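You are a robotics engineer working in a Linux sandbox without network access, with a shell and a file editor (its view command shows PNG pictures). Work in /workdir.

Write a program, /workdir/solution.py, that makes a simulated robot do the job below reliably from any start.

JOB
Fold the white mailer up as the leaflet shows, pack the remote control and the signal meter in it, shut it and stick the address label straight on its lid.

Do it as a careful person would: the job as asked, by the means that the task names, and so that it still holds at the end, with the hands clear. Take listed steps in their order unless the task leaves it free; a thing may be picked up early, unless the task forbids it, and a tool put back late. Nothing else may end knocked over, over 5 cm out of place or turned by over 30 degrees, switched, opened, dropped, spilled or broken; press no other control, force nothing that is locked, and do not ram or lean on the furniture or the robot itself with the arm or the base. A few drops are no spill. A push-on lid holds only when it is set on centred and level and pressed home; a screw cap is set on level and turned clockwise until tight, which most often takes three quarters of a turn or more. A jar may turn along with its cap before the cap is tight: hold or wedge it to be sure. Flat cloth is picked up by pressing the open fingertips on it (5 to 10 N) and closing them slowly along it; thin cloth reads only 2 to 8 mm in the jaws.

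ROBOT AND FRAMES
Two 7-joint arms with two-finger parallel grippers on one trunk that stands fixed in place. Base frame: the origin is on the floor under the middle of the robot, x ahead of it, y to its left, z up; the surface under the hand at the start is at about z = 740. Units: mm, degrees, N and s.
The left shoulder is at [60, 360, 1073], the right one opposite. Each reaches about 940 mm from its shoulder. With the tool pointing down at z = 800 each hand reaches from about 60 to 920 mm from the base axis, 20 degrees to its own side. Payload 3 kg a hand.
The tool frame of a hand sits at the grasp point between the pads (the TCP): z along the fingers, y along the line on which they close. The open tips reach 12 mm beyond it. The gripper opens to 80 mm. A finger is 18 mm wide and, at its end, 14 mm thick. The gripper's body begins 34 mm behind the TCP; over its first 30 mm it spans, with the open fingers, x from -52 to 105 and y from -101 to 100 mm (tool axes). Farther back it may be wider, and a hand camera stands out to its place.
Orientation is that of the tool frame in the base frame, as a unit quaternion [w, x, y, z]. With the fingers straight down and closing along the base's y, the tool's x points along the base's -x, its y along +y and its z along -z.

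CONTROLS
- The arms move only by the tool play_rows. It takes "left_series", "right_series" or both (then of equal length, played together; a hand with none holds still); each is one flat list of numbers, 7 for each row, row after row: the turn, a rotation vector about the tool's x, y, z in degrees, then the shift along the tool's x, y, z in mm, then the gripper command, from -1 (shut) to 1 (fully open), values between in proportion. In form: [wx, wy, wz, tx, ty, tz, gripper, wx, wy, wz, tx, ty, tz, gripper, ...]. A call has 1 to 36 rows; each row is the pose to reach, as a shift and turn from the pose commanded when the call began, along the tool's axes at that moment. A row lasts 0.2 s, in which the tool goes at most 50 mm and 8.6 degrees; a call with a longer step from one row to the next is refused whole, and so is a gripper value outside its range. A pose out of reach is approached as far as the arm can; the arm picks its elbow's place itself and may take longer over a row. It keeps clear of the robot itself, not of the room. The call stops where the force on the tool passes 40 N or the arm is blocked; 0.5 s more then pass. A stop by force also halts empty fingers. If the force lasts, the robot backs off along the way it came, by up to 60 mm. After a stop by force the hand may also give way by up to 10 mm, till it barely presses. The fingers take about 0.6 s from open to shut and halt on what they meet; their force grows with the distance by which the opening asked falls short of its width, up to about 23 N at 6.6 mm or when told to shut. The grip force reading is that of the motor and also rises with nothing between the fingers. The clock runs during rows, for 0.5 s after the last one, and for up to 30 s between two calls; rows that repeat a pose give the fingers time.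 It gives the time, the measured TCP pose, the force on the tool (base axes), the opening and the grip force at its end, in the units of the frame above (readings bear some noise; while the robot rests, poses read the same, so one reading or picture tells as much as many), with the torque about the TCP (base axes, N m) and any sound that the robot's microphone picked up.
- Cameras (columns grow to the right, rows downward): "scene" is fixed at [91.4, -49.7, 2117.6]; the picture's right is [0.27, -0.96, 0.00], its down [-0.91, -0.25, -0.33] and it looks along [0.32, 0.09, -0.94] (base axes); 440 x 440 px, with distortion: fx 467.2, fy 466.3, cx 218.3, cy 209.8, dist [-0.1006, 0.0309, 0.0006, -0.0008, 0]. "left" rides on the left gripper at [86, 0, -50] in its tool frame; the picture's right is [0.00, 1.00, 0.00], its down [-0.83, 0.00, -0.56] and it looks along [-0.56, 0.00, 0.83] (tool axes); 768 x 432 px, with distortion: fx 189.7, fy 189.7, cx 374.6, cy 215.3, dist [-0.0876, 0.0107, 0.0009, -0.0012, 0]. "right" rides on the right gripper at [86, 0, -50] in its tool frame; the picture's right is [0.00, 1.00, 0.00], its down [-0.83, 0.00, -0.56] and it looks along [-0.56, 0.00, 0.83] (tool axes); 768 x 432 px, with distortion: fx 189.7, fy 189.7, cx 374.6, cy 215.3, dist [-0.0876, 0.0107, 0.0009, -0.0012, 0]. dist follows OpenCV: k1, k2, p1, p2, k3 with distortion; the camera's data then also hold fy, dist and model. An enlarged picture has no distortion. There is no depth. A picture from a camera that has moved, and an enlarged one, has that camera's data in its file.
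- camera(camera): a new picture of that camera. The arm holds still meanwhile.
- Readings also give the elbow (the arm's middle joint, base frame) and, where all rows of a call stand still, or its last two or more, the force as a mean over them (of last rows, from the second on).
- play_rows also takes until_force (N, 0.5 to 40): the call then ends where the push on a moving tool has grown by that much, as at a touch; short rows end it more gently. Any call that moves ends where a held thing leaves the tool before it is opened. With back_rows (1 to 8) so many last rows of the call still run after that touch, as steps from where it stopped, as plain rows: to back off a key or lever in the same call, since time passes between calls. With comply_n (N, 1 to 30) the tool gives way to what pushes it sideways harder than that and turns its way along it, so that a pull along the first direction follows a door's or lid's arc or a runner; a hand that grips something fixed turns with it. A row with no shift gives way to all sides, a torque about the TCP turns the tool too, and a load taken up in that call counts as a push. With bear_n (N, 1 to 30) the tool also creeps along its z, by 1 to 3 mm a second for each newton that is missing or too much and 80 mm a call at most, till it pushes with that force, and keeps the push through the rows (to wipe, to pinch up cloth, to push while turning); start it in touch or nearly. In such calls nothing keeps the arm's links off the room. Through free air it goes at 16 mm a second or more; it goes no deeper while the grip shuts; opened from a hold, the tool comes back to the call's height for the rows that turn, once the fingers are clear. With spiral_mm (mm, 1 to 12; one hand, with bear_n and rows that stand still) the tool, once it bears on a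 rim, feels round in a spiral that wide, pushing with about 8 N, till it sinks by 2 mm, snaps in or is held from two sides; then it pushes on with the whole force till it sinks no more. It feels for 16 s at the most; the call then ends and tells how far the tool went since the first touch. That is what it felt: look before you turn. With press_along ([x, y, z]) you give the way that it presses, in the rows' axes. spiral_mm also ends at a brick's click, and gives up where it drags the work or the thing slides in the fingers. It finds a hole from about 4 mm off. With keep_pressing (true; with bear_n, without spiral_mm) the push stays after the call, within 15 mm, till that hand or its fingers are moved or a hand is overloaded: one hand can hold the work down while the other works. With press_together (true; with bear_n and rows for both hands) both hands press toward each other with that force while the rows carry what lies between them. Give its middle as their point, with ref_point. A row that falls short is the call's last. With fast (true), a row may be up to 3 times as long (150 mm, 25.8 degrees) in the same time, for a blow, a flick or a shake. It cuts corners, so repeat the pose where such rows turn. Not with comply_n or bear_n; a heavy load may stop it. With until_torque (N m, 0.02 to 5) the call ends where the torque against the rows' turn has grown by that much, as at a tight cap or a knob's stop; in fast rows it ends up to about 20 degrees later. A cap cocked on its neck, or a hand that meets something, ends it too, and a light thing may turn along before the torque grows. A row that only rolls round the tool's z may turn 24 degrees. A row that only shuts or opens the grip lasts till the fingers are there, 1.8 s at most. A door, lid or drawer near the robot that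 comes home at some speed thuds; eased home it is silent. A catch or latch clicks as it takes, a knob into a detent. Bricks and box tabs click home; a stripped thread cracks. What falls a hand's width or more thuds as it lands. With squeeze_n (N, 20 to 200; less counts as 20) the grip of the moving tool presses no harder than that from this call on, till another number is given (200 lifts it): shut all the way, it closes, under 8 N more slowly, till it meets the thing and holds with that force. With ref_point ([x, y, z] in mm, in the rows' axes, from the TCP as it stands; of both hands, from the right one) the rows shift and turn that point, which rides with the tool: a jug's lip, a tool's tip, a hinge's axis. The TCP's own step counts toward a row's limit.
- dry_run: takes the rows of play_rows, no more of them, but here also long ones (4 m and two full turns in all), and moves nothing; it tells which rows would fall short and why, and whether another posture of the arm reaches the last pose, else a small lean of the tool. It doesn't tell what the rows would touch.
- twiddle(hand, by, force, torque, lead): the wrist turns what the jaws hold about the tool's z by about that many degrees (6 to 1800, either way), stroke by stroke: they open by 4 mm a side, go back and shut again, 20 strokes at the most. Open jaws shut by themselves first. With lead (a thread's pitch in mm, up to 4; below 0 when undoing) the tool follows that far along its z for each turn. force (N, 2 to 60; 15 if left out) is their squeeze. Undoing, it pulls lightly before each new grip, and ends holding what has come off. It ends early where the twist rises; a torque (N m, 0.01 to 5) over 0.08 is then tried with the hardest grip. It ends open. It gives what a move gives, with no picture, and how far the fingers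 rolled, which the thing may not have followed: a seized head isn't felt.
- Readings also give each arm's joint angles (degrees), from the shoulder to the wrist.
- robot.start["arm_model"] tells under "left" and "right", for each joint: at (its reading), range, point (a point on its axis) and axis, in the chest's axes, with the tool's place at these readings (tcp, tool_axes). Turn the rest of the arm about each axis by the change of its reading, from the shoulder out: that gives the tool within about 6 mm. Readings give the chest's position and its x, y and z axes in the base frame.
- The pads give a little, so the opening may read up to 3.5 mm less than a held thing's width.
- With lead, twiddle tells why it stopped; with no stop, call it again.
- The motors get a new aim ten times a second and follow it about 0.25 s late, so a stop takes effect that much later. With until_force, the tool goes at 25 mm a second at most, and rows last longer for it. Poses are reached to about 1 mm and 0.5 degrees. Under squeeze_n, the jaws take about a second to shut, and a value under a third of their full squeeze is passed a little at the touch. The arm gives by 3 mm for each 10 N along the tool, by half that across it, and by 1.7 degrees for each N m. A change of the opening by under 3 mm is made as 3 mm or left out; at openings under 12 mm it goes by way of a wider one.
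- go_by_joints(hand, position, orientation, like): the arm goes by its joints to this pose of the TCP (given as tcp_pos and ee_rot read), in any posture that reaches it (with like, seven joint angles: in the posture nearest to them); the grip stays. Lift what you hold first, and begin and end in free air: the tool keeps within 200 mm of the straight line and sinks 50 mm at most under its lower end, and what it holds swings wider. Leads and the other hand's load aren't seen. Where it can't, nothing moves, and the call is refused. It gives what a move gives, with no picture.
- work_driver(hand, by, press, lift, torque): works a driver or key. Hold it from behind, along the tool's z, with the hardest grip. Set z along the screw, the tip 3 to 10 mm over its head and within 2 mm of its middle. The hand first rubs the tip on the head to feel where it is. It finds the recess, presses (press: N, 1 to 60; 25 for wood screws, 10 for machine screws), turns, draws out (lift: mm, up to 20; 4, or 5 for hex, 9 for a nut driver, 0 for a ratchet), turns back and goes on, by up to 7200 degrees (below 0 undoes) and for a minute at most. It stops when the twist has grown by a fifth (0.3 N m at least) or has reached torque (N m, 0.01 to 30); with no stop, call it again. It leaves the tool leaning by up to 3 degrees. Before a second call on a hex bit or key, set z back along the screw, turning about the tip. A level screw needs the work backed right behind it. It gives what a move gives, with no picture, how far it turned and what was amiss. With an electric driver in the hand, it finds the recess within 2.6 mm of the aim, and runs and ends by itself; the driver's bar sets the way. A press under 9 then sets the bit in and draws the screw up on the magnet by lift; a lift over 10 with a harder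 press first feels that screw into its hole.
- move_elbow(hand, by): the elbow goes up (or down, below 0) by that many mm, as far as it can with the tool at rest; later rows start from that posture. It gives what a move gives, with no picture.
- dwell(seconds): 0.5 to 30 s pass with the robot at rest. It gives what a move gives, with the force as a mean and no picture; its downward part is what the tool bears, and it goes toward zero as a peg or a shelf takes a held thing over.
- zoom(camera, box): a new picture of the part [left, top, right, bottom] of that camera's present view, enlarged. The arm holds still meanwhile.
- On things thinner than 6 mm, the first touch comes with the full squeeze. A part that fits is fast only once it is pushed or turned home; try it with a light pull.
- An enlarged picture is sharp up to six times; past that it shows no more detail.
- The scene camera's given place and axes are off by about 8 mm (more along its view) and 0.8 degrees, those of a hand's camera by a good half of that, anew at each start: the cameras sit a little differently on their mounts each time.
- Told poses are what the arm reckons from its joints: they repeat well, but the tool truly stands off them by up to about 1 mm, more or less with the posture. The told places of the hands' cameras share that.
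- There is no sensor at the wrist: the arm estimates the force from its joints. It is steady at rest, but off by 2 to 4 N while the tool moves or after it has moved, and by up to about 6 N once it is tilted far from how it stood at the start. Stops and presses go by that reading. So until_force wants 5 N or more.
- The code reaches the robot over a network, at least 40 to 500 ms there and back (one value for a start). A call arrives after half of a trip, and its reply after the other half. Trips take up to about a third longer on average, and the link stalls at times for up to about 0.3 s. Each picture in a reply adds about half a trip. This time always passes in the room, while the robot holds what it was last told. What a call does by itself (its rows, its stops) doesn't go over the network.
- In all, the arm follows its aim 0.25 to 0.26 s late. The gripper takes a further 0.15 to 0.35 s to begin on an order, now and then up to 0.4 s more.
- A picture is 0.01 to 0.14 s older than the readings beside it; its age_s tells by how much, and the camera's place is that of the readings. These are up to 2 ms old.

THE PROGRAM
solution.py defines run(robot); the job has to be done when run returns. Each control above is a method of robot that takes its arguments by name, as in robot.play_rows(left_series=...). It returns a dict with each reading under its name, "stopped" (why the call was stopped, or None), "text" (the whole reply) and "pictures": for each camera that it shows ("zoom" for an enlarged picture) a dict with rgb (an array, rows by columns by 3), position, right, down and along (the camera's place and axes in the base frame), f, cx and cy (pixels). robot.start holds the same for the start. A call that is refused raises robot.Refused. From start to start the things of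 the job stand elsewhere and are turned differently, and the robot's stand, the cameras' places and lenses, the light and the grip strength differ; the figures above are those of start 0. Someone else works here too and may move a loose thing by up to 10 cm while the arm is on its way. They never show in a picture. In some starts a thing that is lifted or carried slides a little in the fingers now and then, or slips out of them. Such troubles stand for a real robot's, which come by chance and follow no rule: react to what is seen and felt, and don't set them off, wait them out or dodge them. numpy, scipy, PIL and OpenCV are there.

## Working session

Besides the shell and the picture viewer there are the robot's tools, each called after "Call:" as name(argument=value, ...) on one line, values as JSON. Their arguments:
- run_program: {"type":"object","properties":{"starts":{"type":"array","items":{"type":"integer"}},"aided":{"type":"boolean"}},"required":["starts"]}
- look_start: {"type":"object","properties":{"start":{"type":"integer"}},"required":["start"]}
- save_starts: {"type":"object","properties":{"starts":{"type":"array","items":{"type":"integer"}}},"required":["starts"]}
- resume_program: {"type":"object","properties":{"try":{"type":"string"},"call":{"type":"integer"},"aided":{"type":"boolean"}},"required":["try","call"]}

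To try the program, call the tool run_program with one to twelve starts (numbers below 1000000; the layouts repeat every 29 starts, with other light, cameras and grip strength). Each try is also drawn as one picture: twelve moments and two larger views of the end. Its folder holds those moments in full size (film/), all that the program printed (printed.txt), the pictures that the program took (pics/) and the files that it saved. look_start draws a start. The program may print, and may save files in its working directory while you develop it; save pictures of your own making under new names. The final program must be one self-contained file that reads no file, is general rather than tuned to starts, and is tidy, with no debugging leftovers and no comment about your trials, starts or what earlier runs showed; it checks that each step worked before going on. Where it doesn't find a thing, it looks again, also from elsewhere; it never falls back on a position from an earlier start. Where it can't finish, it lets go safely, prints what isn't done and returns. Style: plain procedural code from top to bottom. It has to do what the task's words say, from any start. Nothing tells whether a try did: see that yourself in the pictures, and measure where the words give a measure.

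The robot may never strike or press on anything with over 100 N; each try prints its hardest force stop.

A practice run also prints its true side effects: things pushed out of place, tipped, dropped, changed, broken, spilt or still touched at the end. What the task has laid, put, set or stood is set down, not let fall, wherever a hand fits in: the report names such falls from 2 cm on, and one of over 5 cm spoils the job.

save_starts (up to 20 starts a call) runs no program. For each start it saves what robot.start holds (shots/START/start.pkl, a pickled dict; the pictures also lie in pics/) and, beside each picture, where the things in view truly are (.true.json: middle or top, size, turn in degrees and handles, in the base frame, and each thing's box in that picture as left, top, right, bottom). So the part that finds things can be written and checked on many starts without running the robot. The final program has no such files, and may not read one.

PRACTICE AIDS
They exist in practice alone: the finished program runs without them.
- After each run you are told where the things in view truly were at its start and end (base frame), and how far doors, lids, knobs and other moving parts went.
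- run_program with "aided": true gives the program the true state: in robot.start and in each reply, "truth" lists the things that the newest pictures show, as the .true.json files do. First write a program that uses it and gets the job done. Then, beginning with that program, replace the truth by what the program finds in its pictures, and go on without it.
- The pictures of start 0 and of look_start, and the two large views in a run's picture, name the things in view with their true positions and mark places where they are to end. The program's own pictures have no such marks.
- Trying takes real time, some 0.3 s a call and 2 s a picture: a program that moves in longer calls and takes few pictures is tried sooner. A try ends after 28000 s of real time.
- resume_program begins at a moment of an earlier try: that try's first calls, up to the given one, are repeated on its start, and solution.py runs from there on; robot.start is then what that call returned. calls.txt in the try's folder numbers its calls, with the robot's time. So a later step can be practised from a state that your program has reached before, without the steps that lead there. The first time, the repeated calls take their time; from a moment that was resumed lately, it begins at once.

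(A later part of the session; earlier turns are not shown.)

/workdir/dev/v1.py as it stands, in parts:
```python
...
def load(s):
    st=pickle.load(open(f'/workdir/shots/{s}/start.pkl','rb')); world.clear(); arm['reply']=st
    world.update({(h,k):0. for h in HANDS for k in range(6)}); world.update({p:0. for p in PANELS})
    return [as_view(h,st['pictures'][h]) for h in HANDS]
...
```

```bash
cd /workdir && cat src/f_pack.py src/g_label.py
```

```text
# ---------------------------------------------------------------- the remote control and the meter

def item_grip(where, camera, z, opening=0, roll=0):
    return at(0, 0, z, tool(camera, roll, 90, where), opening, where=where)


def outward_camera(hand, where):
    """Of an item's two ends, the azimuth of the one that points to a hand's own side."""
    return 0 if SIDE[hand] * np.sin(np.radians(where[2])) < 0 else 180


def pick_up(hand, name):
    """Take an item from the table by its long sides. Gives the side of it on which the camera is."""
    breadth = SIZES[name][1]
    bring_hands({hand: item_grip(place(name), outward_camera(hand, place(name)), 200, 80),
                 OTHER[hand]: aside(OTHER[hand])})
    if relocate(hand, name) == np.inf:
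        search_for(name)
    for _ in range(4):
        camera = outward_camera(hand, place(name))
        top = heights(("box", "label", "leaflet"))
        if collides(top, item_grip(place(name), camera, 6, breadth + 24)):
            camera = 180 - camera
        if wrist_roll(hand, item_grip(place(name), camera, 75)) > 60:
            rise()
            travel(hand, item_grip(place(name), camera, 200, 80))
        go(hand, item_grip(place(name), camera, 75, 80), mm=25)
        moved = relocate(hand, name)
        if moved < 12:
            break
        if moved == np.inf:
            search_for(name)
    else:
        raise Trouble(f"the {name} does not lie still")
    camera = min((0, 180), key=lambda side: np.linalg.norm(tool(side, where=place(name)) - arm[hand][1]))
    go(hand, item_grip(place(name), camera, 32, breadth + 22), mm=12)
    if not go(hand, item_grip(place(name), camera, 6, breadth + 22), mm=5, until_force=9):
        raise Trouble(f"a finger came down on something by the {name}")
    if abs(jaws(hand, 0, 6) - breadth) > 4:
        raise Trouble(f"the {name} was not between the fingers")
    arm["holding"] = (hand, place(name), camera)
    carry(hand, name, item_grip(place(name), camera, 40))
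    return camera


def carry(hand, name, *way):
    go(hand, *way, mm=20, degrees=6)
    if abs(width(hand) - SIZES[name][1]) > 6:
        arm["holding"] = None
        raise Trouble(f"the {name} slipped out of the fingers")


def set_down(hand, where, camera):
    go(hand, item_grip(where, camera, 40), mm=20, degrees=6)
    go(hand, item_grip(where, camera, 5), mm=3, until_force=7)
    arm["holding"] = None
    jaws(hand, width(hand) + 16)
    go(hand, shifted(hand, (0, 0, 60)), mm=20)


def search_for(name):
    """Look over the whole table for a thing that is not where it was."""
    rise()
    for x in (420, 560):
        bring_hands({hand: watching(hand, x, 30 - SIDE[hand] * 280, 400) for hand in HANDS})
        if find([wide_view(hand) for hand in HANDS], name):
            return
    raise Trouble(f"the {name} was not found")


def park(name, taken):
    """Lay an item down on the nearest free part of the table."""
    hand = "left" if world[name, "y"] > world["box", "y"] else "right"
    camera = pick_up(hand, name)
    start = place(name)
    things = ["label", "leaflet", *(other for other in loose_items() if other != name)]
    busy = taken | (heights(["box", *things]) > 0) | ~on_table(15) | (abs(GRID[..., 1]) < 310)
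    room = cv2.distanceTransform(np.uint8(~busy), cv2.DIST_L2, 5) * CELL
    top, outline = heights(["box", *things]), rim(footprint(name), 10)[0][:, :2]
    options = []
    for middle in GRID[::4, ::4][room[::4, ::4] > 30]:
        for swing in (0, 45, -45, 90, -90):
            where = np.array([*middle, start[2] + swing])
            gap = under(room, laid(outline, where)).min()
            options.append((np.linalg.norm(middle - start[:2]) + abs(swing) / 2 + 12 * max(0, 40 - gap), *where))
    for _, *where in sorted(options):
        pose = item_grip(where, camera, 6, 80)
        if within_reach(hand, pose) and wrist_roll(hand, pose) < 130 and not collides(top, pose):
            carry(hand, name, item_grip(start, camera, 130), item_grip(where, camera, 130))
            set_down(hand, where, camera)
            set_place(name, where)
            return
    raise Trouble(f"there is no free place for the {name}")


def pack(name):
    """Lower an item lengthwise into the box, till it or the palm is just short of touching."""
    hand = "left" if world[name, "y"] > world["box", "y"] else "right"
    camera, where = pick_up(hand, name), place("box")
    inside = mirrored(hand, 0)
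    z = 31 if world["packed"] else 19.5
    carry(hand, name, item_grip(place(name), camera, 135))
    if wrist_roll(hand, item_grip(where, inside, 135)) > 120:
        travel(hand, item_grip(where, inside, 150))
    carry(hand, name, item_grip(where, inside, 135, roll=4), item_grip(where, inside, 80, roll=4))
    go(hand, item_grip(where, inside, z, roll=4), mm=3.5, until_force=8)
    if tip(hand)[2] > z + 14:
        raise Trouble(f"the {name} caught on the rim")
    arm["holding"] = None
    jaws(hand, SIZES[name][1] + 7)
    go(hand, shifted(hand, (0, 0, 110)), mm=15)


def lies_inside(name):
    """Whether both cameras see the item's colour over the floor of the box."""
    kind, height, least = ("dark", 19, 1000) if name == "remote" else ("yellow", 35, 300)
    seen = np.min([table_map([close_view(hand, "box")], kind, height) for hand in HANDS], axis=0)
    return np.sum(seen[covered([rectangle(-64, 64, -30, 40)], place("box"))]) * CELL ** 2 > least


# ---------------------------------------------------------------- the lid

def on_lid(swing, radius, tuck=0, further=0, above=1.5):
    """(v, z) by the outside of the lid, or further on by the tuck flap. The swing is 0 laid back and 180 shut."""
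    return (52.5, 60.5) + radius * unit(swing) + further * unit(swing + tuck) + above * unit(swing + tuck - 90)


def fence(azimuth, distance, z=36):
    """Open fingers that lean in on the front or the back wall."""
    return at(*(distance + 3) * unit(azimuth), z, leaning(azimuth, 45), 80, (-6, 0, 9))


def swing_lid(front, back):
    """Take the lid far over from behind, so that it stays about upright, while the other hand steadies the box."""
    pusher, holder = leaning(90, 55), leaning(270, 28)

    def behind(swing, gap=0):
        clear = 3 + gap + 14 * max(0, unit(35 - swing)[1])
        return at(0, *on_lid(swing, 86, above=1.5 + clear), pusher, 50, (np.interp(swing, (115, 135), (-6, 6)), 0, 9))

    start = np.clip(world["back"] + world["lid"], 0, 90)
    first = behind(start, 5)
    away = first[0] - 45 * pusher[:, 2] + (0, 0, -15)
    bring_hands({back: (away + (0, 0, 100), *first[1:]), front: at(0, -51.5, 170, holder, 60)})
    move({back: [(away, *first[1:])], front: [at(0, -51.5, 80, holder, 60)]}, mm=20)
    go(front, at(0, -51.5, 59, holder, 60), mm=5)
    bear(front, 18)
    go(back, first, *[behind(swing) for swing in np.linspace(start, 100, 26)], mm=10)
    wait(3)
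    lift_off(front, 10)
    go(front, at(0, -85, 68, holder, 80), fence(270, 75), mm=15)
    go(front, fence(270, 53.3), mm=6)
    go(back, *[behind(swing) for swing in np.linspace(100, 127, 8)], mm=10)
    wait(2)
    go(front, fence(270, 120, 45), mm=15)
    go(back, *[behind(swing) for swing in np.linspace(127, 150, 7)], mm=10)
    wait(4)
    go(back, *[behind(swing) for swing in np.linspace(150, 70, 14)], at(0, 140, 190, pusher, 50), mm=20)
    world["back"], world["lid"] = 88.0, 12.0


def tuck_in(front, back):
    """Astride lid and tuck flap, fold the flap in and press the lid home; the other hand backs the box."""
    camera = mirrored(front, 180)

    def pushing(swing, roll, opening, radius=80, up=0):
        axes = tool(camera, roll, 90)
        return at(0, *(on_lid(swing, radius) + (0, up)), axes, opening,
                  (0, np.sign(along_box(axes[:, 1])[1]) * opening / 2, 12))

    def squeezing(swing, tuck):
        lid, flap = on_lid(swing, 80), on_lid(swing, 99.6, tuck, 27)
        roll = np.degrees(np.arctan2(*(lid - flap)[::-1]))
        return at(0, *(lid + flap) / 2, tool(camera, roll, 90), np.linalg.norm(lid - flap))

    start = min(world["back"] + world["lid"] - 8, 136)
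    bring_hands({back: fence(90, 170, 130), front: at(0, 0, 240, tool(camera), 80)})
    go(front, pushing(start, -8, 80, 85, 70))
    go(front, *[pushing(swing, np.interp(swing, (90, 144), (-8, 5)), 80, np.interp(swing, (90, 144), (85, 80)))
                for swing in np.linspace(start, 144, 16)], mm=9, degrees=5)
    go(back, fence(90, 110, 45), fence(90, 70))
    go(back, fence(90, 53.3), mm=6)
    go(front, *[squeezing(144, tuck) for tuck in np.linspace(min(72, world["tuck"]), 114, 11)],
       *[squeezing(144, 114)] * 4, *[squeezing(swing, 114) for swing in np.linspace(144, 157, 8)], mm=6, degrees=5)
    roll = np.degrees(np.arcsin(along_box(arm[front][1][:, 2])[1]))
    go(front, *[pushing(swing, np.interp(swing, (157, 178), (roll, -3)), np.interp(swing, (157, 166), (28, 34)))
                for swing in np.linspace(157, 187, 30)], mm=6, degrees=5, slack=20)
    wait(2)
    go(front, pushing(170, -3, 34), at(0, -40, 200, tool(camera), 34), mm=10)
    go(back, fence(90, 70), fence(90, 170, 130))
    world["back"], world["lid"], world["tuck"] = 90.0, 90.0, 90.0


# ---------------------------------------------------------------- the label

LABEL_U = 22  # the leaflet shows the label this far to the right of the lid's middle


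def forward(hand, joints):
    """The pose of the tool, and a point on each joint's axis and its direction, at some joint angles."""
    start = arm["robot"].start
    model = start["arm_model"][hand]
    axes, origin = np.array(start["chest axes"]).T, np.array(start["chest position"], float)
    pivots, directions = [], []
    for pivot, direction, angle in zip(model["point"], model["axis"], joints - np.array(model["at"])):
        pivots.append(origin + axes @ pivot)
        directions.append(axes @ direction)
        axes = axes @ turn(direction, angle)
        origin = pivots[-1] - axes @ pivot
    return origin + axes @ model["tcp"], axes @ np.array(model["tool_axes"]).T, np.array(pivots), np.array(directions)


def solve_joints(hand, pose, joints):
    """Joint angles near the given ones that reach a pose well inside their ranges, or None."""
    low, high = np.array(arm["robot"].start["arm_model"][hand]["range"]).T + [[9], [-9]]
    for _ in range(40):
        position, axes, pivots, directions = forward(hand, joints)
        error = np.append((pose[0] - position) / 300, cv2.Rodrigues(pose[1] @ axes.T)[0])
        if abs(error).max() < 0.004:
            return joints
        slopes = np.hstack([np.cross(directions, position - pivots) / 300, directions]).T
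        for _ in range(2):
            step = np.degrees(slopes.T @ np.linalg.solve(slopes @ slopes.T + 0.003 * np.eye(6), error))
            slopes[:, ((joints <= low) & (step < 0)) | ((joints >= high) & (step > 0))] = 0
        joints = np.clip(joints + step * min(1, 25 / (abs(step).max() + 1e-9)), low, high)
    return None


def posture_for(hand, poses):
    """The posture at the first of some poses from which the arm passes them all most easily, and that ease."""
    low, high = np.array(arm["robot"].start["arm_model"][hand]["range"]).T
    best = (-np.inf, None)
    for wrist in (-110, -50, 50, 110):
        for roll in (-135, 45):
            path = [np.array([natural_joints(hand, *poses[0][:2])[0], 20, 0, 135, wrist, 50, roll], float)]
            for pose in poses:
                path.append(None if path[-1] is None else solve_joints(hand, pose, path[-1]))
            if path[-1] is None:
                continue
            path = np.array(path[1:])
            pivots = np.array([forward(hand, joints)[2] for joints in path])
            ease = min(30, (path - low).min() * 1.5, (high - path).min() * 1.5, abs(path[:, 5]).min(),
                       45 - abs(np.diff(path, axis=0)).max(), (pivots[:, 3, 2].min() - 1080) / 4,
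                       (pivots[:, 4:, 0].min() - 170) / 2, (pivots[:, 4:, 2].min() - TABLE - 120) / 2)
            if ease > best[0]:
                best = (ease, path[0])
    return best


def label_grip(where, grip, u, v, z, opening=0):
    """Jaws above and below the end of a label, which slopes down from them along v; the hand is skewed in its plane."""
    slope, skew, flip = grip
    axes = spin(where[2]) @ turn((1, 0, 0), -slope) @ spin(skew) @ np.array([(-flip, 0, 0), (0, 0, 1), (0, flip, 0)])
    return at(u, v, z, axes, opening, where=where)


def peel_poses(grip):
    """Above the feeder, round the label's free end, shut on it, and peeled off."""
    slope = grip[0]

    def by_bar(back, up, opening=0):
        v, z = (-22, 77) + back * unit(180 - slope) + up * unit(90 - slope)
        return label_grip(place("label"), grip, 0, v, z, opening)

    return ([by_bar(90, 60, 44), by_bar(40, 0, 44), by_bar(1, 0, 44)],
            [by_bar(back, 0, opening) for back, opening in ((1, 36), (1, 30), (2, 24), (2, 18), (3, 12), (4, 6), (4, 0))],
            [by_bar(14, 3), by_bar(25, 12), by_bar(40, 34), by_bar(90, 70)])


def laying_poses(grip, u=LABEL_U, length=65):
    """Far edge on the lid, then down in an arc round that edge."""
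    arc = [(41, 61) + (length - 0.5) * unit(180 - angle) for angle in range(grip[0] + 8, 19, -3)]
    return [label_grip(place("box"), grip, u, v, z) for v, z in [arc[0] + (0, 70), *arc, (42.5 - length, 73.5)]]


def showing_pose(grip):
    return label_grip(place("box"), grip, 0, -120, 170)


def choose_label_grip(hands, laying):
    """The hand, the grip and the postures that suit the feeder best and, if laying, the lid as well."""
    top = heights(("box", "leaflet") if laying else ("leaflet",))
    best = (-np.inf, None)
    for hand in hands:
        for slope, skew in ((36, 0), (38, -15), (38, 15), (41, -30), (41, 30), (45, 0), (45, -45), (45, 45), (54, 0)):
            penalty = abs(skew) / 8 + (slope - 36) / 2 + 6 * (SIDE[hand] * world["label", "y"] > 0)
            for flip in (1, -1):
                grip = (slope, skew, flip)
                near, _, away = peel_poses(grip)
                ways = [near + away[2:]]
                if laying:
                    lay = laying_poses(grip)
                    ways.append([showing_pose(grip), lay[1], lay[-1], label_grip(place("box"), grip, LABEL_U, -75, 78)])
                if 30 - penalty > best[0] and not any(collides(top, pose) for pose in near):
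                    eases, postures = zip(*(posture_for(hand, way) for way in ways))
                    if min(eases) - penalty > best[0]:
                        best = (min(eases) - penalty, (hand, grip, postures))
    if best[1] is None:
        raise Trouble("the label is out of reach")
    return best[1]


def measure_label():
    for _ in range(3):
        x, y, _ = place("label")
        bring_hands({"left": aside("left"), "right": watching("right", np.clip(x - 50, 370, 640), y, 270)})
        moved = relocate("right", "label")
        if moved < 20:
            return
        if moved == np.inf:
            search_for("label")
    raise Trouble("the label was not found")


def take_label(hand):
    """Peel the label off the feeder and hold it up in front of the box. Gives the grip."""
    measure_label()
    _, grip, (taking, showing) = choose_label_grip([hand], True)
    near, shut, away = peel_poses(grip)
    other = OTHER[hand]
    travel(other, watching(other, 420, SIDE[hand] * 470, 400))
    travel(hand, near[0], taking)
    go(hand, *near[:2], mm=20)
    go(hand, near[2], mm=6)
    go(hand, *shut, *shut[-1:] * 4)
    go(hand, *away[:3], mm=4)
    go(hand, away[3], shifted(hand, away[3][0] - away[2][0] + (0, 0, 50)), mm=15)
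    travel(hand, showing_pose(grip), showing)
    return grip


def label_in_hand(hand, grip):
    """See from the other hand how the label lies in the jaws: its skew, its offset sideways and its free length."""
    other, yaw = OTHER[hand], world["box", "yaw"]
    axes = spin(yaw) @ turn((1, 0, 0), -grip[0] - 4)
    jaws_at = point(0, -120, 170)
    middle = jaws_at + 23 * axes[:, 1]
    feeder = place("label")
    set_place("label", (*middle[:2], yaw))
    world["label", "rise"], world["label", "roll"] = middle[2] - TABLE - 75, -grip[0] - 4.0
    pose = at(0, 120, 330, tool(90), 80, CAMERA)
    travel(other, pose)
    go(other, pose, pose)
    tally = fit_edges([close_view(other, "label")], "label", {**loose("label", 6, 4), ("label", "roll"): 2})
    offset = (point(0, 0, 75 + world["label", "rise"], place("label")) - jaws_at) @ axes
    skew = grip[1] + wrap(yaw - world["label", "yaw"]) * unit(grip[0])[0]
    set_place("label", feeder)
    world["label", "rise"] = world["label", "roll"] = 0.0
    if share(tally) < 0.4:
        raise Trouble("the label is not in the fingers")
    return skew, offset[0], 42 + offset[1]


def lay_label(hand):
    """Lay the far end on the lid, pin it with the other hand, and draw the finger out from under the near end."""
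    other, grip = OTHER[hand], take_label(hand)
    skew, sideways, length = label_in_hand(hand, grip)
    grip, u, box = (grip[0], skew, grip[2]), LABEL_U - sideways, place("box")
    presser = leaning(90, 45)
    go(other, lowest_at(LABEL_U, 90, 120, presser, 20))
    poses = laying_poses(grip, u, length)
    go(hand, poses[0])
    go(hand, poses[1], mm=12)
    go(hand, *poses[2:], mm=4)
    go(other, lowest_at(LABEL_U, 31, 75, presser, 20), mm=12)
    go(other, lowest_at(LABEL_U, 31, 57, presser, 20), mm=3)
    go(hand, *[label_grip(box, grip, u, 42.5 - length + part / 4, 73.5 + part / 3, part) for part in (4, 8, 12, 12)])
    go(hand, label_grip(box, grip, u, -72, 77.5, 12), mm=2)
    go(hand, label_grip(box, grip, u, -120, 170, 12), mm=20)
    go(other, lowest_at(LABEL_U, 31, 75, presser, 20), mm=6)


def press_label(hand):
    """Dab the label down from its far end to its near end."""
    axes = tool(270)
    bring_hands({OTHER[hand]: aside(OTHER[hand]), hand: at(LABEL_U, 30, 170, axes, 30)})
    go(hand, at(LABEL_U, 30, 75, axes, 30), mm=25)
    for v in (32, 16, 0, -16, -32):
        for opening in (0, 30):
            go(hand, shifted(hand, (0, 0, 5)), *[at(LABEL_U, v, 66, axes, opening)] * 2, mm=18)
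            go(hand, at(LABEL_U, v, 54, axes, opening), mm=2, until_force=8)
    go(hand, at(LABEL_U, -32, 150, axes, 0), mm=20)


def label_is_on():
    """Whether the label's print shows where it belongs on the lid."""
    spots = point(0, 0, 0) + filled([(rectangle(LABEL_U - 24, LABEL_U + 24, -36, 36), 61)]) @ spin(world["box", "yaw"]).T
    view = close_view("right", "box")
    low, high = np.int32(project(view, spots).min(axis=0)), np.int32(project(view, spots).max(axis=0))
    patch = view["tones"][low[1]:high[1], low[0]:high[0], 1]
    return np.mean(patch < 0.7 * np.percentile(patch, 80)) > 0.04
```

```bash
cd /workdir && cat mk.py dev/debug.py dev/L dev/ed.py; cat /tmp/x.py
```

```text
"""mk.py [final] [stop=K] [resume=RUN:K] [call=N exp=FILE] [keep=0] [joints=1]"""
import sys,glob,base64,zlib,pickle,os
o=dict(a.split('=') if '=' in a else (a,1) for a in sys.argv[1:])
s=''.join(open(f).read() for f in sorted(glob.glob('/workdir/src/[a-h]_*.py')))
if 'final' not in o:
    s+=open('/workdir/dev/debug.py').read()
    s+=f"\nSTOP={o.get('stop',99)}\nKEEP={o.get('keep',1)}\nJOINTS={o.get('joints',0)}\nRESUME=None\n"
    if 'resume' in o:
        r,k=o['resume'].split(':'); d=(glob.glob(f'/workdir/runs/{r}') or glob.glob(f'/workdir/runs/{r}*'))[0]
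        st=pickle.load(open(f'{d}/state{int(k):02d}.pkl','rb'))
        if 'call' in o:
            st['n']=int(o['call'])
            if os.path.exists(d+'/snap.pkl'):
                sn=pickle.loads(pickle.load(open(d+'/snap.pkl','rb'))[st['n']]); st['world'].update(sn['world']); st['arm'].update(sn['arm']); st['exact']=True
        s+=f"RESUME=pickle.loads(zlib.decompress(base64.b64decode({base64.b64encode(zlib.compress(pickle.dumps(st)))!r})))\n"
        print(d.split('/')[-1],'call',st['n'])
    for k in ('extra','exp'):
        if k in o: s+=open(o[k]).read()
open('/workdir/solution.py','w').write(s)
compile(s,'solution.py','exec')


# ================================================================ development layer
import pickle, sys, time, traceback, base64, zlib
np.set_printoptions(precision=1, suppress=True, linewidth=220)
D = dict(n=0, k=0, truth={}, clock=0, views=[], cpu=0)
LOG = open("log.txt", "w")


def log(*a):
    print("[%d %.0fs]" % (D["n"], D["clock"]), *a, file=LOG, flush=True)


def where_am_i():
    names = [f.name + ":" + str(f.lineno) for f in traceback.extract_stack() if f.name not in (
        "go", "move", "<lambda>", "achieve", "fold_box", "run", "fill_box", "shut_box", "label_box", "jaws", "travel", "call",
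        "where_am_i", "_achieve", "<module>", "_run", "wait", "wrapped") and "solution" in f.filename]
    return names[-1] if names else ""


class Proxy:
    def __init__(s, r, start):
        s._r, s.start, s.Refused = r, start, r.Refused

    def __getattr__(s, name):
        f = getattr(s._r, name)

        def call(**kw):
            SNAP[D["n"]] = pickle.dumps(dict(world={k: v for k, v in world.items() if k[-1] != "lens"},
                                             arm={k: v for k, v in arm.items() if k not in ("robot", "reply")}))
            D["n"] += 1
            try:
                r = f(**kw)
            except s.Refused as e:
                log("REFUSED", name, where_am_i(), e)
                raise
            D["clock"] = r.get("clock", D["clock"])
            for t in r.get("truth", []):
                D["truth"][t["name"].replace("white mailer ", "")] = dict(t, n=D["n"])
            if name in ("camera", "zoom"):
                log(name, where_am_i(), kw)
            else:
                old, arm["reply"] = arm["reply"], r
                hands = [h for h in HANDS if h + "_series" in kw or kw.get("hand") == h] or HANDS
                log(name[:4], where_am_i(), *[f"| {h[0]} {tip(h)} F{force(h)} w{width(h):.1f}" + (
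                    " q%s" % np.round(r[h + "_joint angles"]).astype(int) if JOINTS or name == "go_by_joints" else "") for h in hands],
                    r.get("heard") or "", *[f"SHORT {k[0]} {v}"[:130] for k, v in r.items() if "out of reach" in k], ("STOP " + r["stopped"].split("(the r")[0].replace("the force on the tool ", "")[11:70]) if r["stopped"] else "", changes())
                arm["reply"] = old
            return r
        return call


TN = {"front": "front wall", "back": "back wall", "lid": "lid", "tuck": "tuck flap"}
for _s in HANDS:
    TN.update({_s + " wing": _s + " lid wing", _s + " front ear": _s + " front ear", _s + " back ear": _s + " back ear",
               _s + " outer": _s + " outer wall", _s + " top": _s + " wall top", _s + " inner": _s + " inner wall"})
THING = {"box": "white mailer", "remote": "remote control", "meter": "signal meter", "label": "address label"}


def against_truth(name):
    t = D["truth"].get(THING[name])
    if not t or ("box", "x") not in world or (name, "x") not in world:
        return ""
    d = place(name)[:2] - t["centre"][:2]
    d = d @ spin(t["yaw"])[:2, :2]
    return f"{name} err uv{d} yaw {wrap(world[name, 'yaw'] - t['yaw'], 360 if name in ('box', 'label') else 180):.1f} (age {D['n'] - t['n']})"


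def short(name):
    return "".join(w[0] for w in name.split()) if " " in name else name


def hinge_report():
    out = []
    for name, true in TN.items():
        t = D["truth"].get(true)
        now = t["now"] if t and D["n"] - t["n"] < 4 else None
        if abs(world[name]) > 4 or (now and abs(now) > 4):
            out.append(f"{short(name)}={world[name]:.0f}" + ("" if now is None else f"/{now:.0f}"))
    return " ".join(out)


SNAP, SHOWN = {}, {}


def changes():
    out = []
    for name, true in TN.items():
        t = D["truth"].get(true)
        if t and t["n"] == D["n"] and abs(t["now"] - SHOWN.get(name, 0)) > 1.5:
            SHOWN[name] = t["now"]
            out.append(f"{short(name)}={t['now']:.0f}")
    for name, true in THING.items():
        t = D["truth"].get(true)
        if t and t["n"] == D["n"]:
            now = np.array([*t["centre"], t["yaw"]], float)
            if abs(now - SHOWN.get(name, now + 9)).max() > 1.2:
                SHOWN[name] = now
                out.append(f"{name}@{along_box(now[:3] - point(0, 0, 0))}{wrap(now[3] - world['box', 'yaw']):.0f}" + (f"t{t['tilt']}" if t.get("tilt") else ""))
    return " ".join(out)


def slim():
    w = dict(world)
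    for h in HANDS:
        if (h, "lens") in w:
            w[h, "lens"] = {k: (np.zeros(v.shape, np.uint8) if k == "rgb" else v) for k, v in w[h, "lens"].items() if k != "tones"}
    return w


def traced(name, after):
    plain = globals()[name]

    def wrapped(*a, **kw):
        t = time.process_time()
        r = plain(*a, **kw)
        log("==", name, "cpu %.1f" % (time.process_time() - t), after(r, *a))
        return r
    globals()[name] = wrapped


_as_view = as_view


def as_view(hand, picture):
    view = _as_view(hand, picture)
    if KEEP:
        pickle.dump(dict(view={k: v for k, v in view.items() if k != "tones"}, world=slim() | {(h, "lens"): None for h in HANDS},
                         truth=D["truth"], reply={k: v for k, v in arm["reply"].items() if k.startswith(("left_", "right_"))}),
                    open("v%03d.pkl" % D["n"], "wb"))
    return view


traced("look", lambda r: f"{place('box')} share {share(r):.2f} {against_truth('box')} {hinge_report()}")
traced("calibrate", lambda r: f"{place('box')} {against_truth('box')} mounts {np.array([[world[h, k] for k in range(6)] for h in HANDS]).ravel()}")
traced("survey", lambda r: f"edge {world['edge']} ends {world['ends']} leaflet {place('leaflet')} " + "; ".join(
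    f"{n} {place(n)} {against_truth(n)}" for n in THING))
traced("find", lambda r, v, n, *a: f"{n} {r} {world.get((n, 'score'), 0):.2f} " + (str(place(n)) if r else ""))
traced("relocate", lambda r, h, n: f"{n} moved {r:.1f} {place(n)} {against_truth(n)}")
traced("work_place", lambda r, s, start, f: f"{s} {start} -> {r}")
traced("choose_label_grip", lambda r, *a: f"{r[:2]}")
traced("label_in_hand", lambda r, *a: f"{r}")
traced("lies_inside", lambda r, *a: f"{r}")
_achieve, _run, _recover = achieve, run, recover


def recover(trouble):
    log("TROUBLE", trouble, "".join(f" {f.name}:{f.lineno}" for f in traceback.extract_tb(trouble.__traceback__)))
    _recover(trouble)


def achieve(what, *a, **kw):
    D["k"] += 1
    if RESUME and D["k"] < RESUME["k"]:
        return
    if RESUME and D["k"] == RESUME["k"]:
        world.update(RESUME["world"])
        arm.update(RESUME["arm"])
    log("#### step", D["k"], what)
    pickle.dump(dict(k=D["k"], n=D["n"], world=slim(), arm={k: v for k, v in arm.items() if k != "robot"} | dict(
        reply={k: v for k, v in arm["reply"].items() if k.startswith(("left_", "right_"))}),
        start={k: v for k, v in arm["robot"].start.items() if k not in ("pictures", "truth", "text")}), open("state%02d.pkl" % D["k"], "wb"))
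    if D["k"] > STOP:
        raise SystemExit
    _achieve(what, *a, **kw)


def run(robot):
    if RESUME:
        D["n"] = RESUME["n"]
        globals()["survey"] = lambda: world.update(RESUME["world"], packed=[])
    try:
        if "experiment" in globals():
            world.update(RESUME["world"])
            arm.update(RESUME["arm"], robot=Proxy(robot, dict(RESUME["start"])), reply=robot.start)
            if not RESUME.get("exact"):
                arm.update({h: (*measured(h), width(h) if width(h) > 10 else 0) for h in HANDS})
            experiment()
            raise SystemExit
        _run(Proxy(robot, dict(RESUME["start"], **{k: v for k, v in robot.start.items() if k != "pictures"}) if RESUME else robot.start))
    except SystemExit:
        pass
    except Exception:
        log(traceback.format_exc())
        print(traceback.format_exc()[-700:])
    pickle.dump(SNAP, open("snap.pkl", "wb"))
    log("END cpu", time.process_time())
    print("step", D["k"], "calls", D["n"], "t", D["clock"])
#!/bin/bash
# L run [from-pattern] [to-pattern] [width]
f=$(ls -d /workdir/runs/$1 /workdir/runs/$1_* 2>/dev/null | head -1)/log.txt
sed -n "/${2:-.}/,/${3:-END cpu}/p" $f | grep -v "\] zoom\|\] camera\|== find\|bring_hands\|work_place\|rise:" | sed 's/ play / /; s/\[ */[/g; s/  */ /g; s/\. / /g; s/\.\]/]/g; s/ \]/]/g; s/ [0-9]*s\]/]/' | cut -c1-${4:-200}
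def sub(p,a,b,n=1):
    p='/workdir/src/'+p if '/' not in p else '/workdir/'+p; s=open(p).read(); assert s.count(a)>=1,(p,a); open(p,'w').write(s.replace(a,b) if n==0 else s.replace(a,b,n))
def cut(p,a,b,new):
    p='/workdir/src/'+p if '/' not in p else '/workdir/'+p; s=open(p).read(); i=s.index(a); j=s.index(b,i) if b else len(s); open(p,'w').write(s[:i]+new+s[j:])
def probe(hand, way, mm=2):
    rows = rows_along(hand, way, mm, 8)[:36]
    start, start_axes, _ = arm[hand]
    s = [float(n) for p, a, o in rows for n in (*Rotation.from_matrix(start_axes.T @ a).as_rotvec(degrees=True), *((p - start) @ start_axes), np.clip(o / 40 - 1, -1, 1))]
    r = arm["robot"]._r.dry_run(**{hand + "_series": s})
    log("   probe", r["text"][:50].replace("\n", " "))

def experiment():
    global TABLE
    TABLE = 742.0
    for (x, y, yaw, hand) in ((442, 80, -90, "right"), (400, 120, -100, "right"), (400, 120, -80, "right"), (480, 190, -90, "right"), (400, -60, -90, "right"), (600, 20, -90, "right"),
                         (442, 20, -90, "left"), (400, -60, -90, "left"), (400, 120, -90, "left"), (520, 190, -90, "left")):
        set_place("box", (x, y, yaw))
        log("#### place", x, y, yaw, hand)
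        other, sign = OTHER[hand], SIDE[hand]
        def finger(u, z, opening=0, v=-30, tilt=0, inner=False):
            across = sign * (1 if inner else -1) * np.sign(along_box(tool(270)[:, 1])[0]) * (opening / 2 + 13)
            return at(sign * u, v, z, tool(270, tilt, mirrored(hand, 180)), opening, (0, across, 12))
        over_wall = wall_grip(other, 125, 36)
        elbow_out = np.add(natural_joints(other, *over_wall[:2]), (-80, 25, 75, 15, 10, -30, 0))
        try:
            bring_hands({other: over_wall, hand: finger(190, 160)}, {other: elbow_out})
            go(other, wall_grip(other, 75, 36))
            go(other, wall_grip(other, 38, 3), slack=99, mm=13)
            go(hand, finger(100, 93, 12), finger(54, 93, 12), finger(54, 93, 12, tilt=35), slack=99)
            go(hand, finger(44, 60, 12), finger(44, 70, 12), slack=99)
            probe(hand, [finger(-26, 70, 12)], 2)
        except Exception as e:
            log("EXC", e)
        for h in HANDS:
            arm[h] = (*measured(h), 30)
```

```bash
cd /workdir && grep -n "TROUBLE\|SHORT" runs/087_start13/log.txt | cut -c1-330 | head -12; echo; dev/L 087_start13 "step 4" "TROUBLE" 260 | tail -22; echo;  dev/L 087_start20 "step 2" "TROUBLE" 260 | tail -22
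```

```text
284:[242 487s] play raise_back_wall:1190 | r [85.9 72.  72.3] F[3.9 7.6 7.4] w2.8  SHORT r row 22 (row 22: the arm would meet the other arm; short by 4.0 mm and 0.0 degrees)  back=89 lid=-72
285:[243 488s] play edge_on:189 | r [85.9 71.9 72.3] F[3.3 7.8 7.3] w2.8  SHORT r row 2 (row 2: the arm would meet the other arm; short by 5.0 mm and 0.0 degrees)  
286:[244 489s] play edge_on:189 | r [85.9 71.8 72.3] F[3.3 7.5 7.4] w2.8  SHORT r row 2 (row 2: the arm would meet the other arm; short by 5.0 mm and 0.0 degrees)  
287:[245 490s] play edge_on:189 | r [85.9 71.7 72.3] F[3.4 7.4 7.4] w2.8  SHORT r row 2 (row 2: the arm would meet the other arm; short by 5.0 mm and 0.0 degrees)  
288:[246 492s] play edge_on:189 | r [85.9 71.7 72.3] F[3.5 7.3 7.5] w2.8  SHORT r row 2 (row 2: the arm would meet the other arm; short by 5.0 mm and 0.0 degrees)  
290:[248 499s] play raise_back_wall:1194 | r [85.8 71.4 72.3] F[3.2 7.1 7.4] w2.8  SHORT r row 1 (row 1: the arm would meet the other arm; short by 12.0 mm and 0.0 degrees)  
291:[249 501s] play raise_back_wall:1195 | r [82.8 69.7 86.8] F[-0.8  1.6  0.5] w29.8  SHORT r row 4 (row 4: the arm would meet the other arm; short by 15.0 mm and 0.0 degrees)  back=46 lid=-44
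314:[270 547s] play raise_back_wall:1190 | r [85.1 67.9 68.1] F[-0.8  5.9  1.8] w2.8  SHORT r row 19 (row 19: the arm would meet the other arm; short by 3.0 mm and 0.0 degrees)  back=99 lid=-90
315:[271 548s] play edge_on:189 | r [85.  66.8 68.2] F[-0.2  6.1  1.1] w2.8  SHORT r row 2 (row 2: the arm would meet the other arm; short by 4.0 mm and 0.0 degrees)  
316:[272 549s] play edge_on:189 | r [85.  66.7 68.2] F[-0.1  5.9  1.1] w2.8  SHORT r row 2 (row 2: the arm would meet the other arm; short by 5.0 mm and 0.0 degrees)  
317:[273 550s] play edge_on:189 | r [85.  66.6 68.1] F[-0.3  5.7  1.2] w2.8  SHORT r row 2 (row 2: the arm would meet the other arm; short by 5.0 mm and 0.0 degrees)  
318:[274 552s] play edge_on:189 | r [85.  66.5 68.2] F[-0.2  5.5  1.3] w2.8  SHORT r row 2 (row 2: the arm would meet the other arm; short by 5.0 mm and 0.0 degrees)  

[313] == look cpu 0.5 [445.1 166.6 269] share 0.90 box err uv[-0.6 0.1] yaw -0.0 (age 0) front=84 back=52/52 lid=-55/-56 tuck=68/65 lw=92/90 lfe=-13 rw=92/90 rfe=-13
[317] raise_back_wall:1185 | l [-150.1 -14.9 43.2] F[-1 0.6 -0.2] w80.0 
[318] hold_down:1098 | l [-39.1 -14.4 43.9] F[-1.5 0.2 -0.6] w80.0 
[319] hold_down:1098 | l [-40 -14.3 12.3] F[-0.7 0.1 0.6] w80.0 
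[320] hold_down:1098 | l [-40.3 -14.7 7] F[-0.9 -0 2.5] w80.0 
[321] bear:213 | l [-40.3 -14.8 6.7] F[0.8 1 25.6] w80.0 
[322] bear:213 | l [-40.3 -14.7 6.7] F[0.4 -3.9 26.1] w80.0 
[323] raise_back_wall:1187 | r [84 117.2 106.9] F[-0.3 0.4 1.1] w36.0 
[324] raise_back_wall:1188 | r [84.9 113.6 50] F[-0.9 0.3 1.4] w36.0 
[325] pinch_card:1030 | r [84.8 113.4 50.5] F[-1 0.9 2] w2.8 
[326] raise_back_wall:1190 | r [85.4 69.2 67.9] F[0.2 5.3 -1] w2.8 SHORT r row 18 (row 18: the arm would meet the other arm; short by 5.0 mm and 0.0 degrees) back=97 lid=-88
[327] edge_on:189 | r [84.9 67.7 67.8] F[1.6 4.8 3.6] w2.8 SHORT r row 3 (row 3: the arm would meet the other arm; short by 5.0 mm and 0.0 degrees) lid=-90
[328] edge_on:189 | r [84.9 67.7 67.8] F[1.9 4.7 3.9] w2.8 SHORT r row 2 (row 2: the arm would meet the other arm; short by 5.0 mm and 0.0 degrees) 
[329] edge_on:189 | r [84.9 67.7 67.8] F[1.4 5 3.5] w2.8 SHORT r row 2 (row 2: the arm would meet the other arm; short by 5.0 mm and 0.0 degrees) 
[330] edge_on:189 | r [84.9 67.6 67.8] F[1.4 5 3.4] w2.8 SHORT r row 2 (row 2: the arm would meet the other arm; short by 5.0 mm and 0.0 degrees) 
[331] dwel raise_back_wall:1193 | l [-40.3 -14.4 6.7] F[-0.1 -3.7 25.8] w80.0 | r [84.9 67.5 67.8] F[2 4.3 4] w2.8 
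[332] raise_back_wall:1194 | r [84.9 67.5 67.9] F[2 4.4 4] w2.8 SHORT r row 1 (row 1: the arm would meet the other arm; short by 10.0 mm and 0.0 degrees) 
[333] raise_back_wall:1195 | r [83.9 70.9 90.2] F[-0.1 1.1 -1.3] w29.8 SHORT r row 4 (row 4: the arm would meet the other arm; short by 15.0 mm and 0.0 degrees) back=52 lid=-56
[334] lift_off:218 | l [-39.7 -13.1 27.9] F[-1 -1 -1] w80.0 
[335] raise_back_wall:1197 | l [-40.2 -18.6 133.2] F[-1.3 0.9 -0.4] w80.0 
[341] == look cpu 0.6 [445.3 166.5 268.9] share 0.90 box err uv[-0.5 0.3] yaw -0.1 (age 0) front=84 back=52/52 lid=-55/-56 tuck=69/65 lw=92/90 lfe=-13/-13 rw=92/90 rfe=-13
[341] TROUBLE raising the back wall failed run:1776 fold_box:1732 achieve:1947 achieve:1717

[114] #### step 2 creasing the tuck flap
[118] drag:1040 | r [30.1 -52.8 75] F[-1.2 -0.4 1.1] w25.9 
[119] drag:1041 | r [30.4 -52.8 41.9] F[0.7 1.1 0.5] w25.9 
[120] pinch_card:1030 | r [30.4 -52.7 41.9] F[0.1 1.9 0.5] w3.0 front=90 box@[0.2 -1.3 2]0
[121] drag:1043 | r [-39.9 -159.8 42.3] F[-2.1 0.8 0.3] w3.0 box@[-67.9 -106.2 2]-3
[122] drag:1045 | r [30.5 -53 42.3] F[-1.8 1.3 -0.1] w21.8 front=88
[123] drag:1046 | r [30 -53.6 90.1] F[-1.7 1.1 2.2] w21.8 
[129] == look cpu 0.4 [324.7 95.5 -90.2] share 0.93 box err uv[0.5 -0.3] yaw -0.2 (age 0) front=91 lfe=-13 rfe=-13
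[133] hold_down:1098 | l [-16.4 90 42.4] F[-3.6 0.8 1.5] w79.5 
[134] hold_down:1098 | l [-16.4 89.9 12.2] F[-1.7 1 1.3] w79.5 
[135] hold_down:1098 | l [-16.7 90.1 6.6] F[-0.9 1.6 4.4] w79.5 
[136] bear:213 | l [-16.7 90.1 6.2] F[-1.9 -2.2 26.8] w79.5 
[137] bear:213 | l [-16.7 90.1 6.2] F[-1.9 -5.1 27.6] w79.5 
[138] feel_table:201 | r [16.9 281.2 42.8] F[-0.1 1 0.3] w0.0 
[139] feel_table:201 | r [16.5 281.5 11.2] F[-1.1 0.3 0.3] w0.0 
[140] feel_table:202 | r [16.6 281.1 11.1] F[-0.9 -0.1 0.4] w0.0 SHORT r row 3 (row 3: the arm would meet the other arm; short by 3.0 mm and 0.0 degrees) 
[140] TROUBLE a finger came down on something achieve:1711 crease_tuck:1160 pry_up:1112 feel_table:205
```

```bash
cd /workdir && cat dev/fake.py; cat dev/fakeall.sh
```

```text
"""Kinematic stand-in for the robot: checks reach, joint limits and arm-arm distance for every layout."""
import sys,time,pickle,traceback; sys.path.insert(0,'/workdir/dev')
import glob
exec(compile(''.join(open(f).read() for f in sorted(glob.glob('/workdir/src/[a-h]_*.py'))).replace('for hand in fingers) < 1.5','for hand in fingers) < -1').replace('7.5 < width(hand) < 12','True'),'sol','exec'))
np.set_printoptions(precision=0,suppress=True,linewidth=200)
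import os; V=os.environ.get('V')
ST=pickle.load(open('/workdir/shots/1/start.pkl','rb'))
def seg(a,b,n=6): return np.linspace(a,b,n)
class Fake:
    Refused=RuntimeError
    def __init__(s):
        s.start=ST; s.q={h:np.array(ST[h+'_joint angles'],float) for h in HANDS}; s.w={h:80 for h in HANDS}; s.notes={}; s.t=0; s.last=0
    def note(s,kind,val):
        fr=[f.name for f in traceback.extract_stack() if f.filename=='sol' and f.name not in('go','move','<lambda>','achieve','fold_box','run','fill_box','shut_box','label_box','jaws','travel','bring_hands','bear','rise')]
        fr=fr or ['survey']
        k=(fr[0] if fr[0]!='make_ready' or len(fr)<2 else fr[1])+':'+kind; s.notes[k]=max(s.notes.get(k,0),round(val))
    def track(s,h,p,R,q,it=12):
        low,high=np.array(ST['arm_model'][h]['range']).T
        for i in range(it):
            p1,R1,P,A=forward(h,q); e=np.append((p-p1)/300,cv2.Rodrigues(R@R1.T)[0])
            if abs(e).max()<0.002 and i: break
            J=np.hstack([np.cross(A,p1-P)/300,A]).T
            for _ in range(2):
                d=np.degrees(J.T@np.linalg.solve(J@J.T+0.001*np.eye(6),e)); J[:,((q<=low)&(d<0))|((q>=high)&(d>0))]=0
            q=np.clip(q+d*min(1,15/(abs(d).max()+1e-9)),low,high)
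        p1,R1,P,A=forward(h,q); return q,np.linalg.norm(p1-p)+100*np.linalg.norm(cv2.Rodrigues(R@R1.T)[0])
    def body(s,h):
        p,R,P,A=forward(h,s.q[h])
        pts=np.vstack([seg(P[1],P[3]),seg(P[3],P[4],8),seg(P[4],P[6],3),seg(P[6],p-110*R[:,2],2),p+seg((0,-72,-66),(0,72,-66))@R.T,p+np.array([(86,0,-62),(0,0,0)])@R.T])
        return pts,np.array([65]*6+[55]*8+[55]*3+[45]*2+[33]*6+[20,10])
    def check(s):
        (a,ra),(b,rb)=s.body('left'),s.body('right')
        d=(np.linalg.norm(a[:,None]-b,axis=2)-ra[:,None]-rb).min()
        if d<-2: s.note('arms',-d)
        for pts,r in((a,ra),(b,rb)):
            d=(under(s.top,pts[:-8])+TABLE-pts[:-8,2]+r[:-8]*0.7).max()
            if d>0: s.note('link',d)
    def reply(s):
        r={'stopped':None,'text':'','heard':'click'}
        for h in HANDS:
            p,R=s.pose[h]; x,y,z,w=Rotation.from_matrix(R).as_quat()
            r.update({h+'_tcp_pos':p,h+'_ee_rot':[w,x,y,z],h+'_width':s.w[h],h+'_wrist_force':[0,0,0],h+'_joint angles':s.q[h]})
        return r
    def play_rows(s,**kw):
        base=dict(s.pose); rows={h:np.reshape(kw[h+'_series'],(-1,7)) for h in HANDS if h+'_series' in kw}
        for k in range(len(next(iter(rows.values())))):
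            for h,r in rows.items():
                p,R=base[h]; s.pose[h]=(p+R@r[k,3:6],R@turn(r[k,:3],1)); s.w[h]=max((r[k,6]+1)*40,s.held)
                q,e=s.track(h,*s.pose[h],s.q[h]); s.q[h]=q
                if e>3:
                    s.note('reach'+h[0],e)
                    if V and e>s.last+8: s.last=e; print('  reach',h,round(e),s.pose[h][0],q,[f.name+':'+str(f.lineno) for f in traceback.extract_stack()[-6:-2]])
                elif k==0: s.last=0
                P=s.pose[h][0]+hand_points(s.pose[h][1],s.w[h]); t=under(s.top,P); d=np.where(t>0,t+TABLE-P[:,2],0).max()
                if d>0 and not s.free: s.note('hit'+h[0],d)
            if k%2==0: s.check()
            s.t+=0.2
        s.t+=0.8
        return s.reply()
    def go_by_joints(s,hand,position,orientation,like):
        w,x,y,z=orientation; s.pose[hand]=(np.array(position),Rotation.from_quat([x,y,z,w]).as_matrix())
        s.q[hand],e=s.track(hand,*s.pose[hand],np.array(like),60); s.t+=2
        if e>3: s.note('go'+hand[0],e)
        s.check(); return s.reply()
    def dwell(s,seconds): s.t+=seconds; return s.reply()
L=pickle.load(open('/workdir/dev/layouts.pkl','rb'))
def look(**k): bring_hands(overhead()); return {}
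def relocate(h,n): fake.held=SIZES[n][1] if n!='label' else 0; fake.free=n=='label'; return 0
def lies_inside(n): fake.held=3; return True
def label_is_on(): return True
def close_view(*a): return None
def fit_edges(*a): return {'label':(9,9)}
def recover(t): fake.notes['TROUBLE '+str(t)]=1; rise()
def survey(): 
    world.update(L[layout]); world['packed']=[]; world['edge']=max(244,world['leaflet','x']-465); fake.top=heights(('label','leaflet'),2)
    for poses in (overhead(z=270), overhead(0, 0, 250, 0, 260), overhead(90, 0, 130, 130, 290),overhead(0, 0, 220, 60, 330), overhead()): move({hand: [pose] for hand, pose in poses.items()})
_c=choose_label_grip
def choose_label_grip(*a):
    t=time.time(); r=_c(*a); fake.notes[f'{r[0]} {r[1]}']=round(time.time()-t); return r
_p=park
def park(n,t): _p(n,t); fake.notes['park '+n]=place(n); fake.held=3
_s=slide_blank
def slide_blank(g,p): _s(g,p); fake.notes['S%d'%len(fake.notes)]=place('box')
_r=roll_side
def roll_side(h): fake.notes['ROLL'+h[0]]=place('box'); _r(h)
_d=drag
def drag(p): _d(p); fake.held=3; fake.notes['D%d'%len(fake.notes)]=place('box')
for layout in map(int,sys.argv[1:]):
    fake=Fake(); world.clear(); arm['reply']=ST; fake.pose={h:measured(h) for h in HANDS}; fake.held=3; fake.free=False
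    run(fake); print(layout,'t=%.0f'%fake.t,' '.join(f'{k}={v}' for k,v in fake.notes.items()),flush=True)
cd /workdir; (python dev/fake.py $(seq 0 14) > /tmp/f1.txt 2>&1 &  python dev/fake.py $(seq 15 28) > /tmp/f2.txt 2>&1; wait); cat /tmp/f1.txt /tmp/f2.txt | grep -v "^The m" | sed 's/\. / /g; s/\.\]/]/g; s/  */ /g; s/ lay_label:arms=[0-9]*//; s/ -90\]/]/g; s/ 270\]/]/g; s/[SD][0-9]*=\[ */[/g'
```

```bash
cd /workdir && grep "go_b" runs/087_start13/log.txt | sed -n '1,400p' | awk -F'[][ ]' '$2>225 && $2<270' | cut -c1-200; grep "go_b" runs/087_start20/log.txt | awk -F'[][ ]' '$2>128 && $2<135' | cut -c1-200; ls runs/087_start13 | head -30; sed -n 240,243p runs/087_start13/calls.txt | cut -c1-300; python - <<'E'
import pickle
s=pickle.load(open('/workdir/shots/1/start.pkl','rb'))
import numpy as np
np.set_printoptions(precision=2,suppress=True,linewidth=200)
for h in ('left','right'):
    for k,v in s['arm_model'][h].items(): print(h,k,np.array(v).tolist())
E
```

```text
[226 453s] go_b bring_hands:712 | l [-134.8  115.4  247.8] F[ 0.8 -0.7 -0.1] w80.0 q[  3   6   3 119   1  69   6]   
[230 459s] go_b bring_hands:708 | l [-149.3   -2.6  151.4] F[-1.   1.5  0. ] w80.0 q[ 18 -12 -14 165 -13  17  15]   
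[231 460s] go_b bring_hands:712 | r [ 84.9 135.7 161.7] F[ 0.2 -0.4  0. ] w79.4 q[44 33 -4 95  3 52 39]   
[253 510s] go_b bring_hands:708 | l [-135.9   86.2  247.4] F[-0.4 -0.8  0.1] w80.0 q[ -1   2   7 125   2  68   5]   
[254 513s] go_b bring_hands:712 | r [134.4  87.4 247.7] F[ 0.4  0.2 -0.3] w29.8 q[31 23  6 96  7 73 35]   
[258 519s] go_b bring_hands:708 | l [-149.7   -2.4  150.7] F[-1.1  0.1 -0.6] w80.0 q[ 19 -12 -14 165 -12  17  14]   
[259 521s] go_b bring_hands:712 | r [ 84.1 115.  203.9] F[0.3 0.6 1.2] w79.7 q[ 46  26  -4 100   1  53  42]   
[130 240s] go_b bring_hands:708 | r [ 59.7 269.8 159.8] F[-0.5  0.1  1.8] w79.9 q[ 31  26   3 110  30  35 -80]   
[131 243s] go_b bring_hands:712 | l [-60.1  90.1 160.1] F[-2.6  1.6  2.4] w79.5 q[ 58 -10 -31 158  37  24 -97]   
calls.txt
film
film.png
log.txt
pics
printed.txt
snap.pkl
solution.py
state01.pkl
state02.pkl
state03.pkl
state04.pkl
v002.pkl
v003.pkl
v005.pkl
v006.pkl
v008.pkl
v009.pkl
v011.pkl
v012.pkl
v014.pkl
v015.pkl
v017.pkl
v018.pkl
v022.pkl
v023.pkl
v025.pkl
v026.pkl
v040.pkl
v041.pkl
240 478.4 s play_rows
241 480.6 s play_rows
242 486.8 s play_rows
243 488.0 s play_rows
left at [8.13, 6.12, 4.12, 111.27, -0.48, 62.67, 12.44]
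left range [[-164.0, 164.0], [-99.0, 99.0], [-164.0, 164.0], [6.0, 174.0], [-164.0, 164.0], [-33.0, 179.0], [-209.0, 119.0]]
left point [[60.0, 360.0, 0.0], [60.0, 360.0, 0.0], [93.3, 355.2, 314.2], [173.5, 337.8, 305.4], [543.7, 256.8, 202.2], [543.7, 256.8, 202.2], [629.5, 237.9, 95.1]]
left axis [[0.0, 0.0, -1.0], [0.1414, 0.99, 0.0], [-0.1055, 0.0151, -0.9943], [0.2116, 0.9773, -0.0076], [-0.8672, 0.1914, 0.4597], [0.2154, 0.9765, -0.0002], [0.0007, 0.0001, 1.0]]
left slides [False, False, False, False, False, False, False]
left tcp [629.5, 237.9, -4.9]
left tool_axes [[-1.0, 0.0, 0.0007], [0.0, 1.0, -0.0001], [-0.0007, -0.0001, -1.0]]
right at [4.14, 3.99, -0.35, 121.5, 0.01, 54.47, 3.67]
right range [[-164.0, 164.0], [-99.0, 99.0], [-164.0, 164.0], [6.0, 174.0], [-164.0, 164.0], [-33.0, 179.0], [-209.0, 119.0]]
right point [[60.0, -360.0, 0.0], [60.0, -360.0, 0.0], [81.9, -358.4, 315.2], [164.0, -353.0, 309.5], [523.8, -329.2, 153.8], [523.8, -329.2, 153.8], [611.7, -323.5, 46.8]]
right axis [[0.0, 0.0, 1.0], [-0.0721, 0.9974, 0.0], [0.0693, 0.005, 0.9976], [-0.066, 0.9978, -0.0004], [0.8125, 0.0535, -0.5805], [-0.0659, 0.9978, -0.0002], [0.0008, -0.0002, -1.0]]
right slides [False, False, False, False, False, False, False]
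right tcp [611.8, -323.5, -53.2]
right tool_axes [[-1.0, -0.0018, -0.0008], [-0.0018, 1.0, -0.0002], [0.0008, -0.0002, -1.0]]
```

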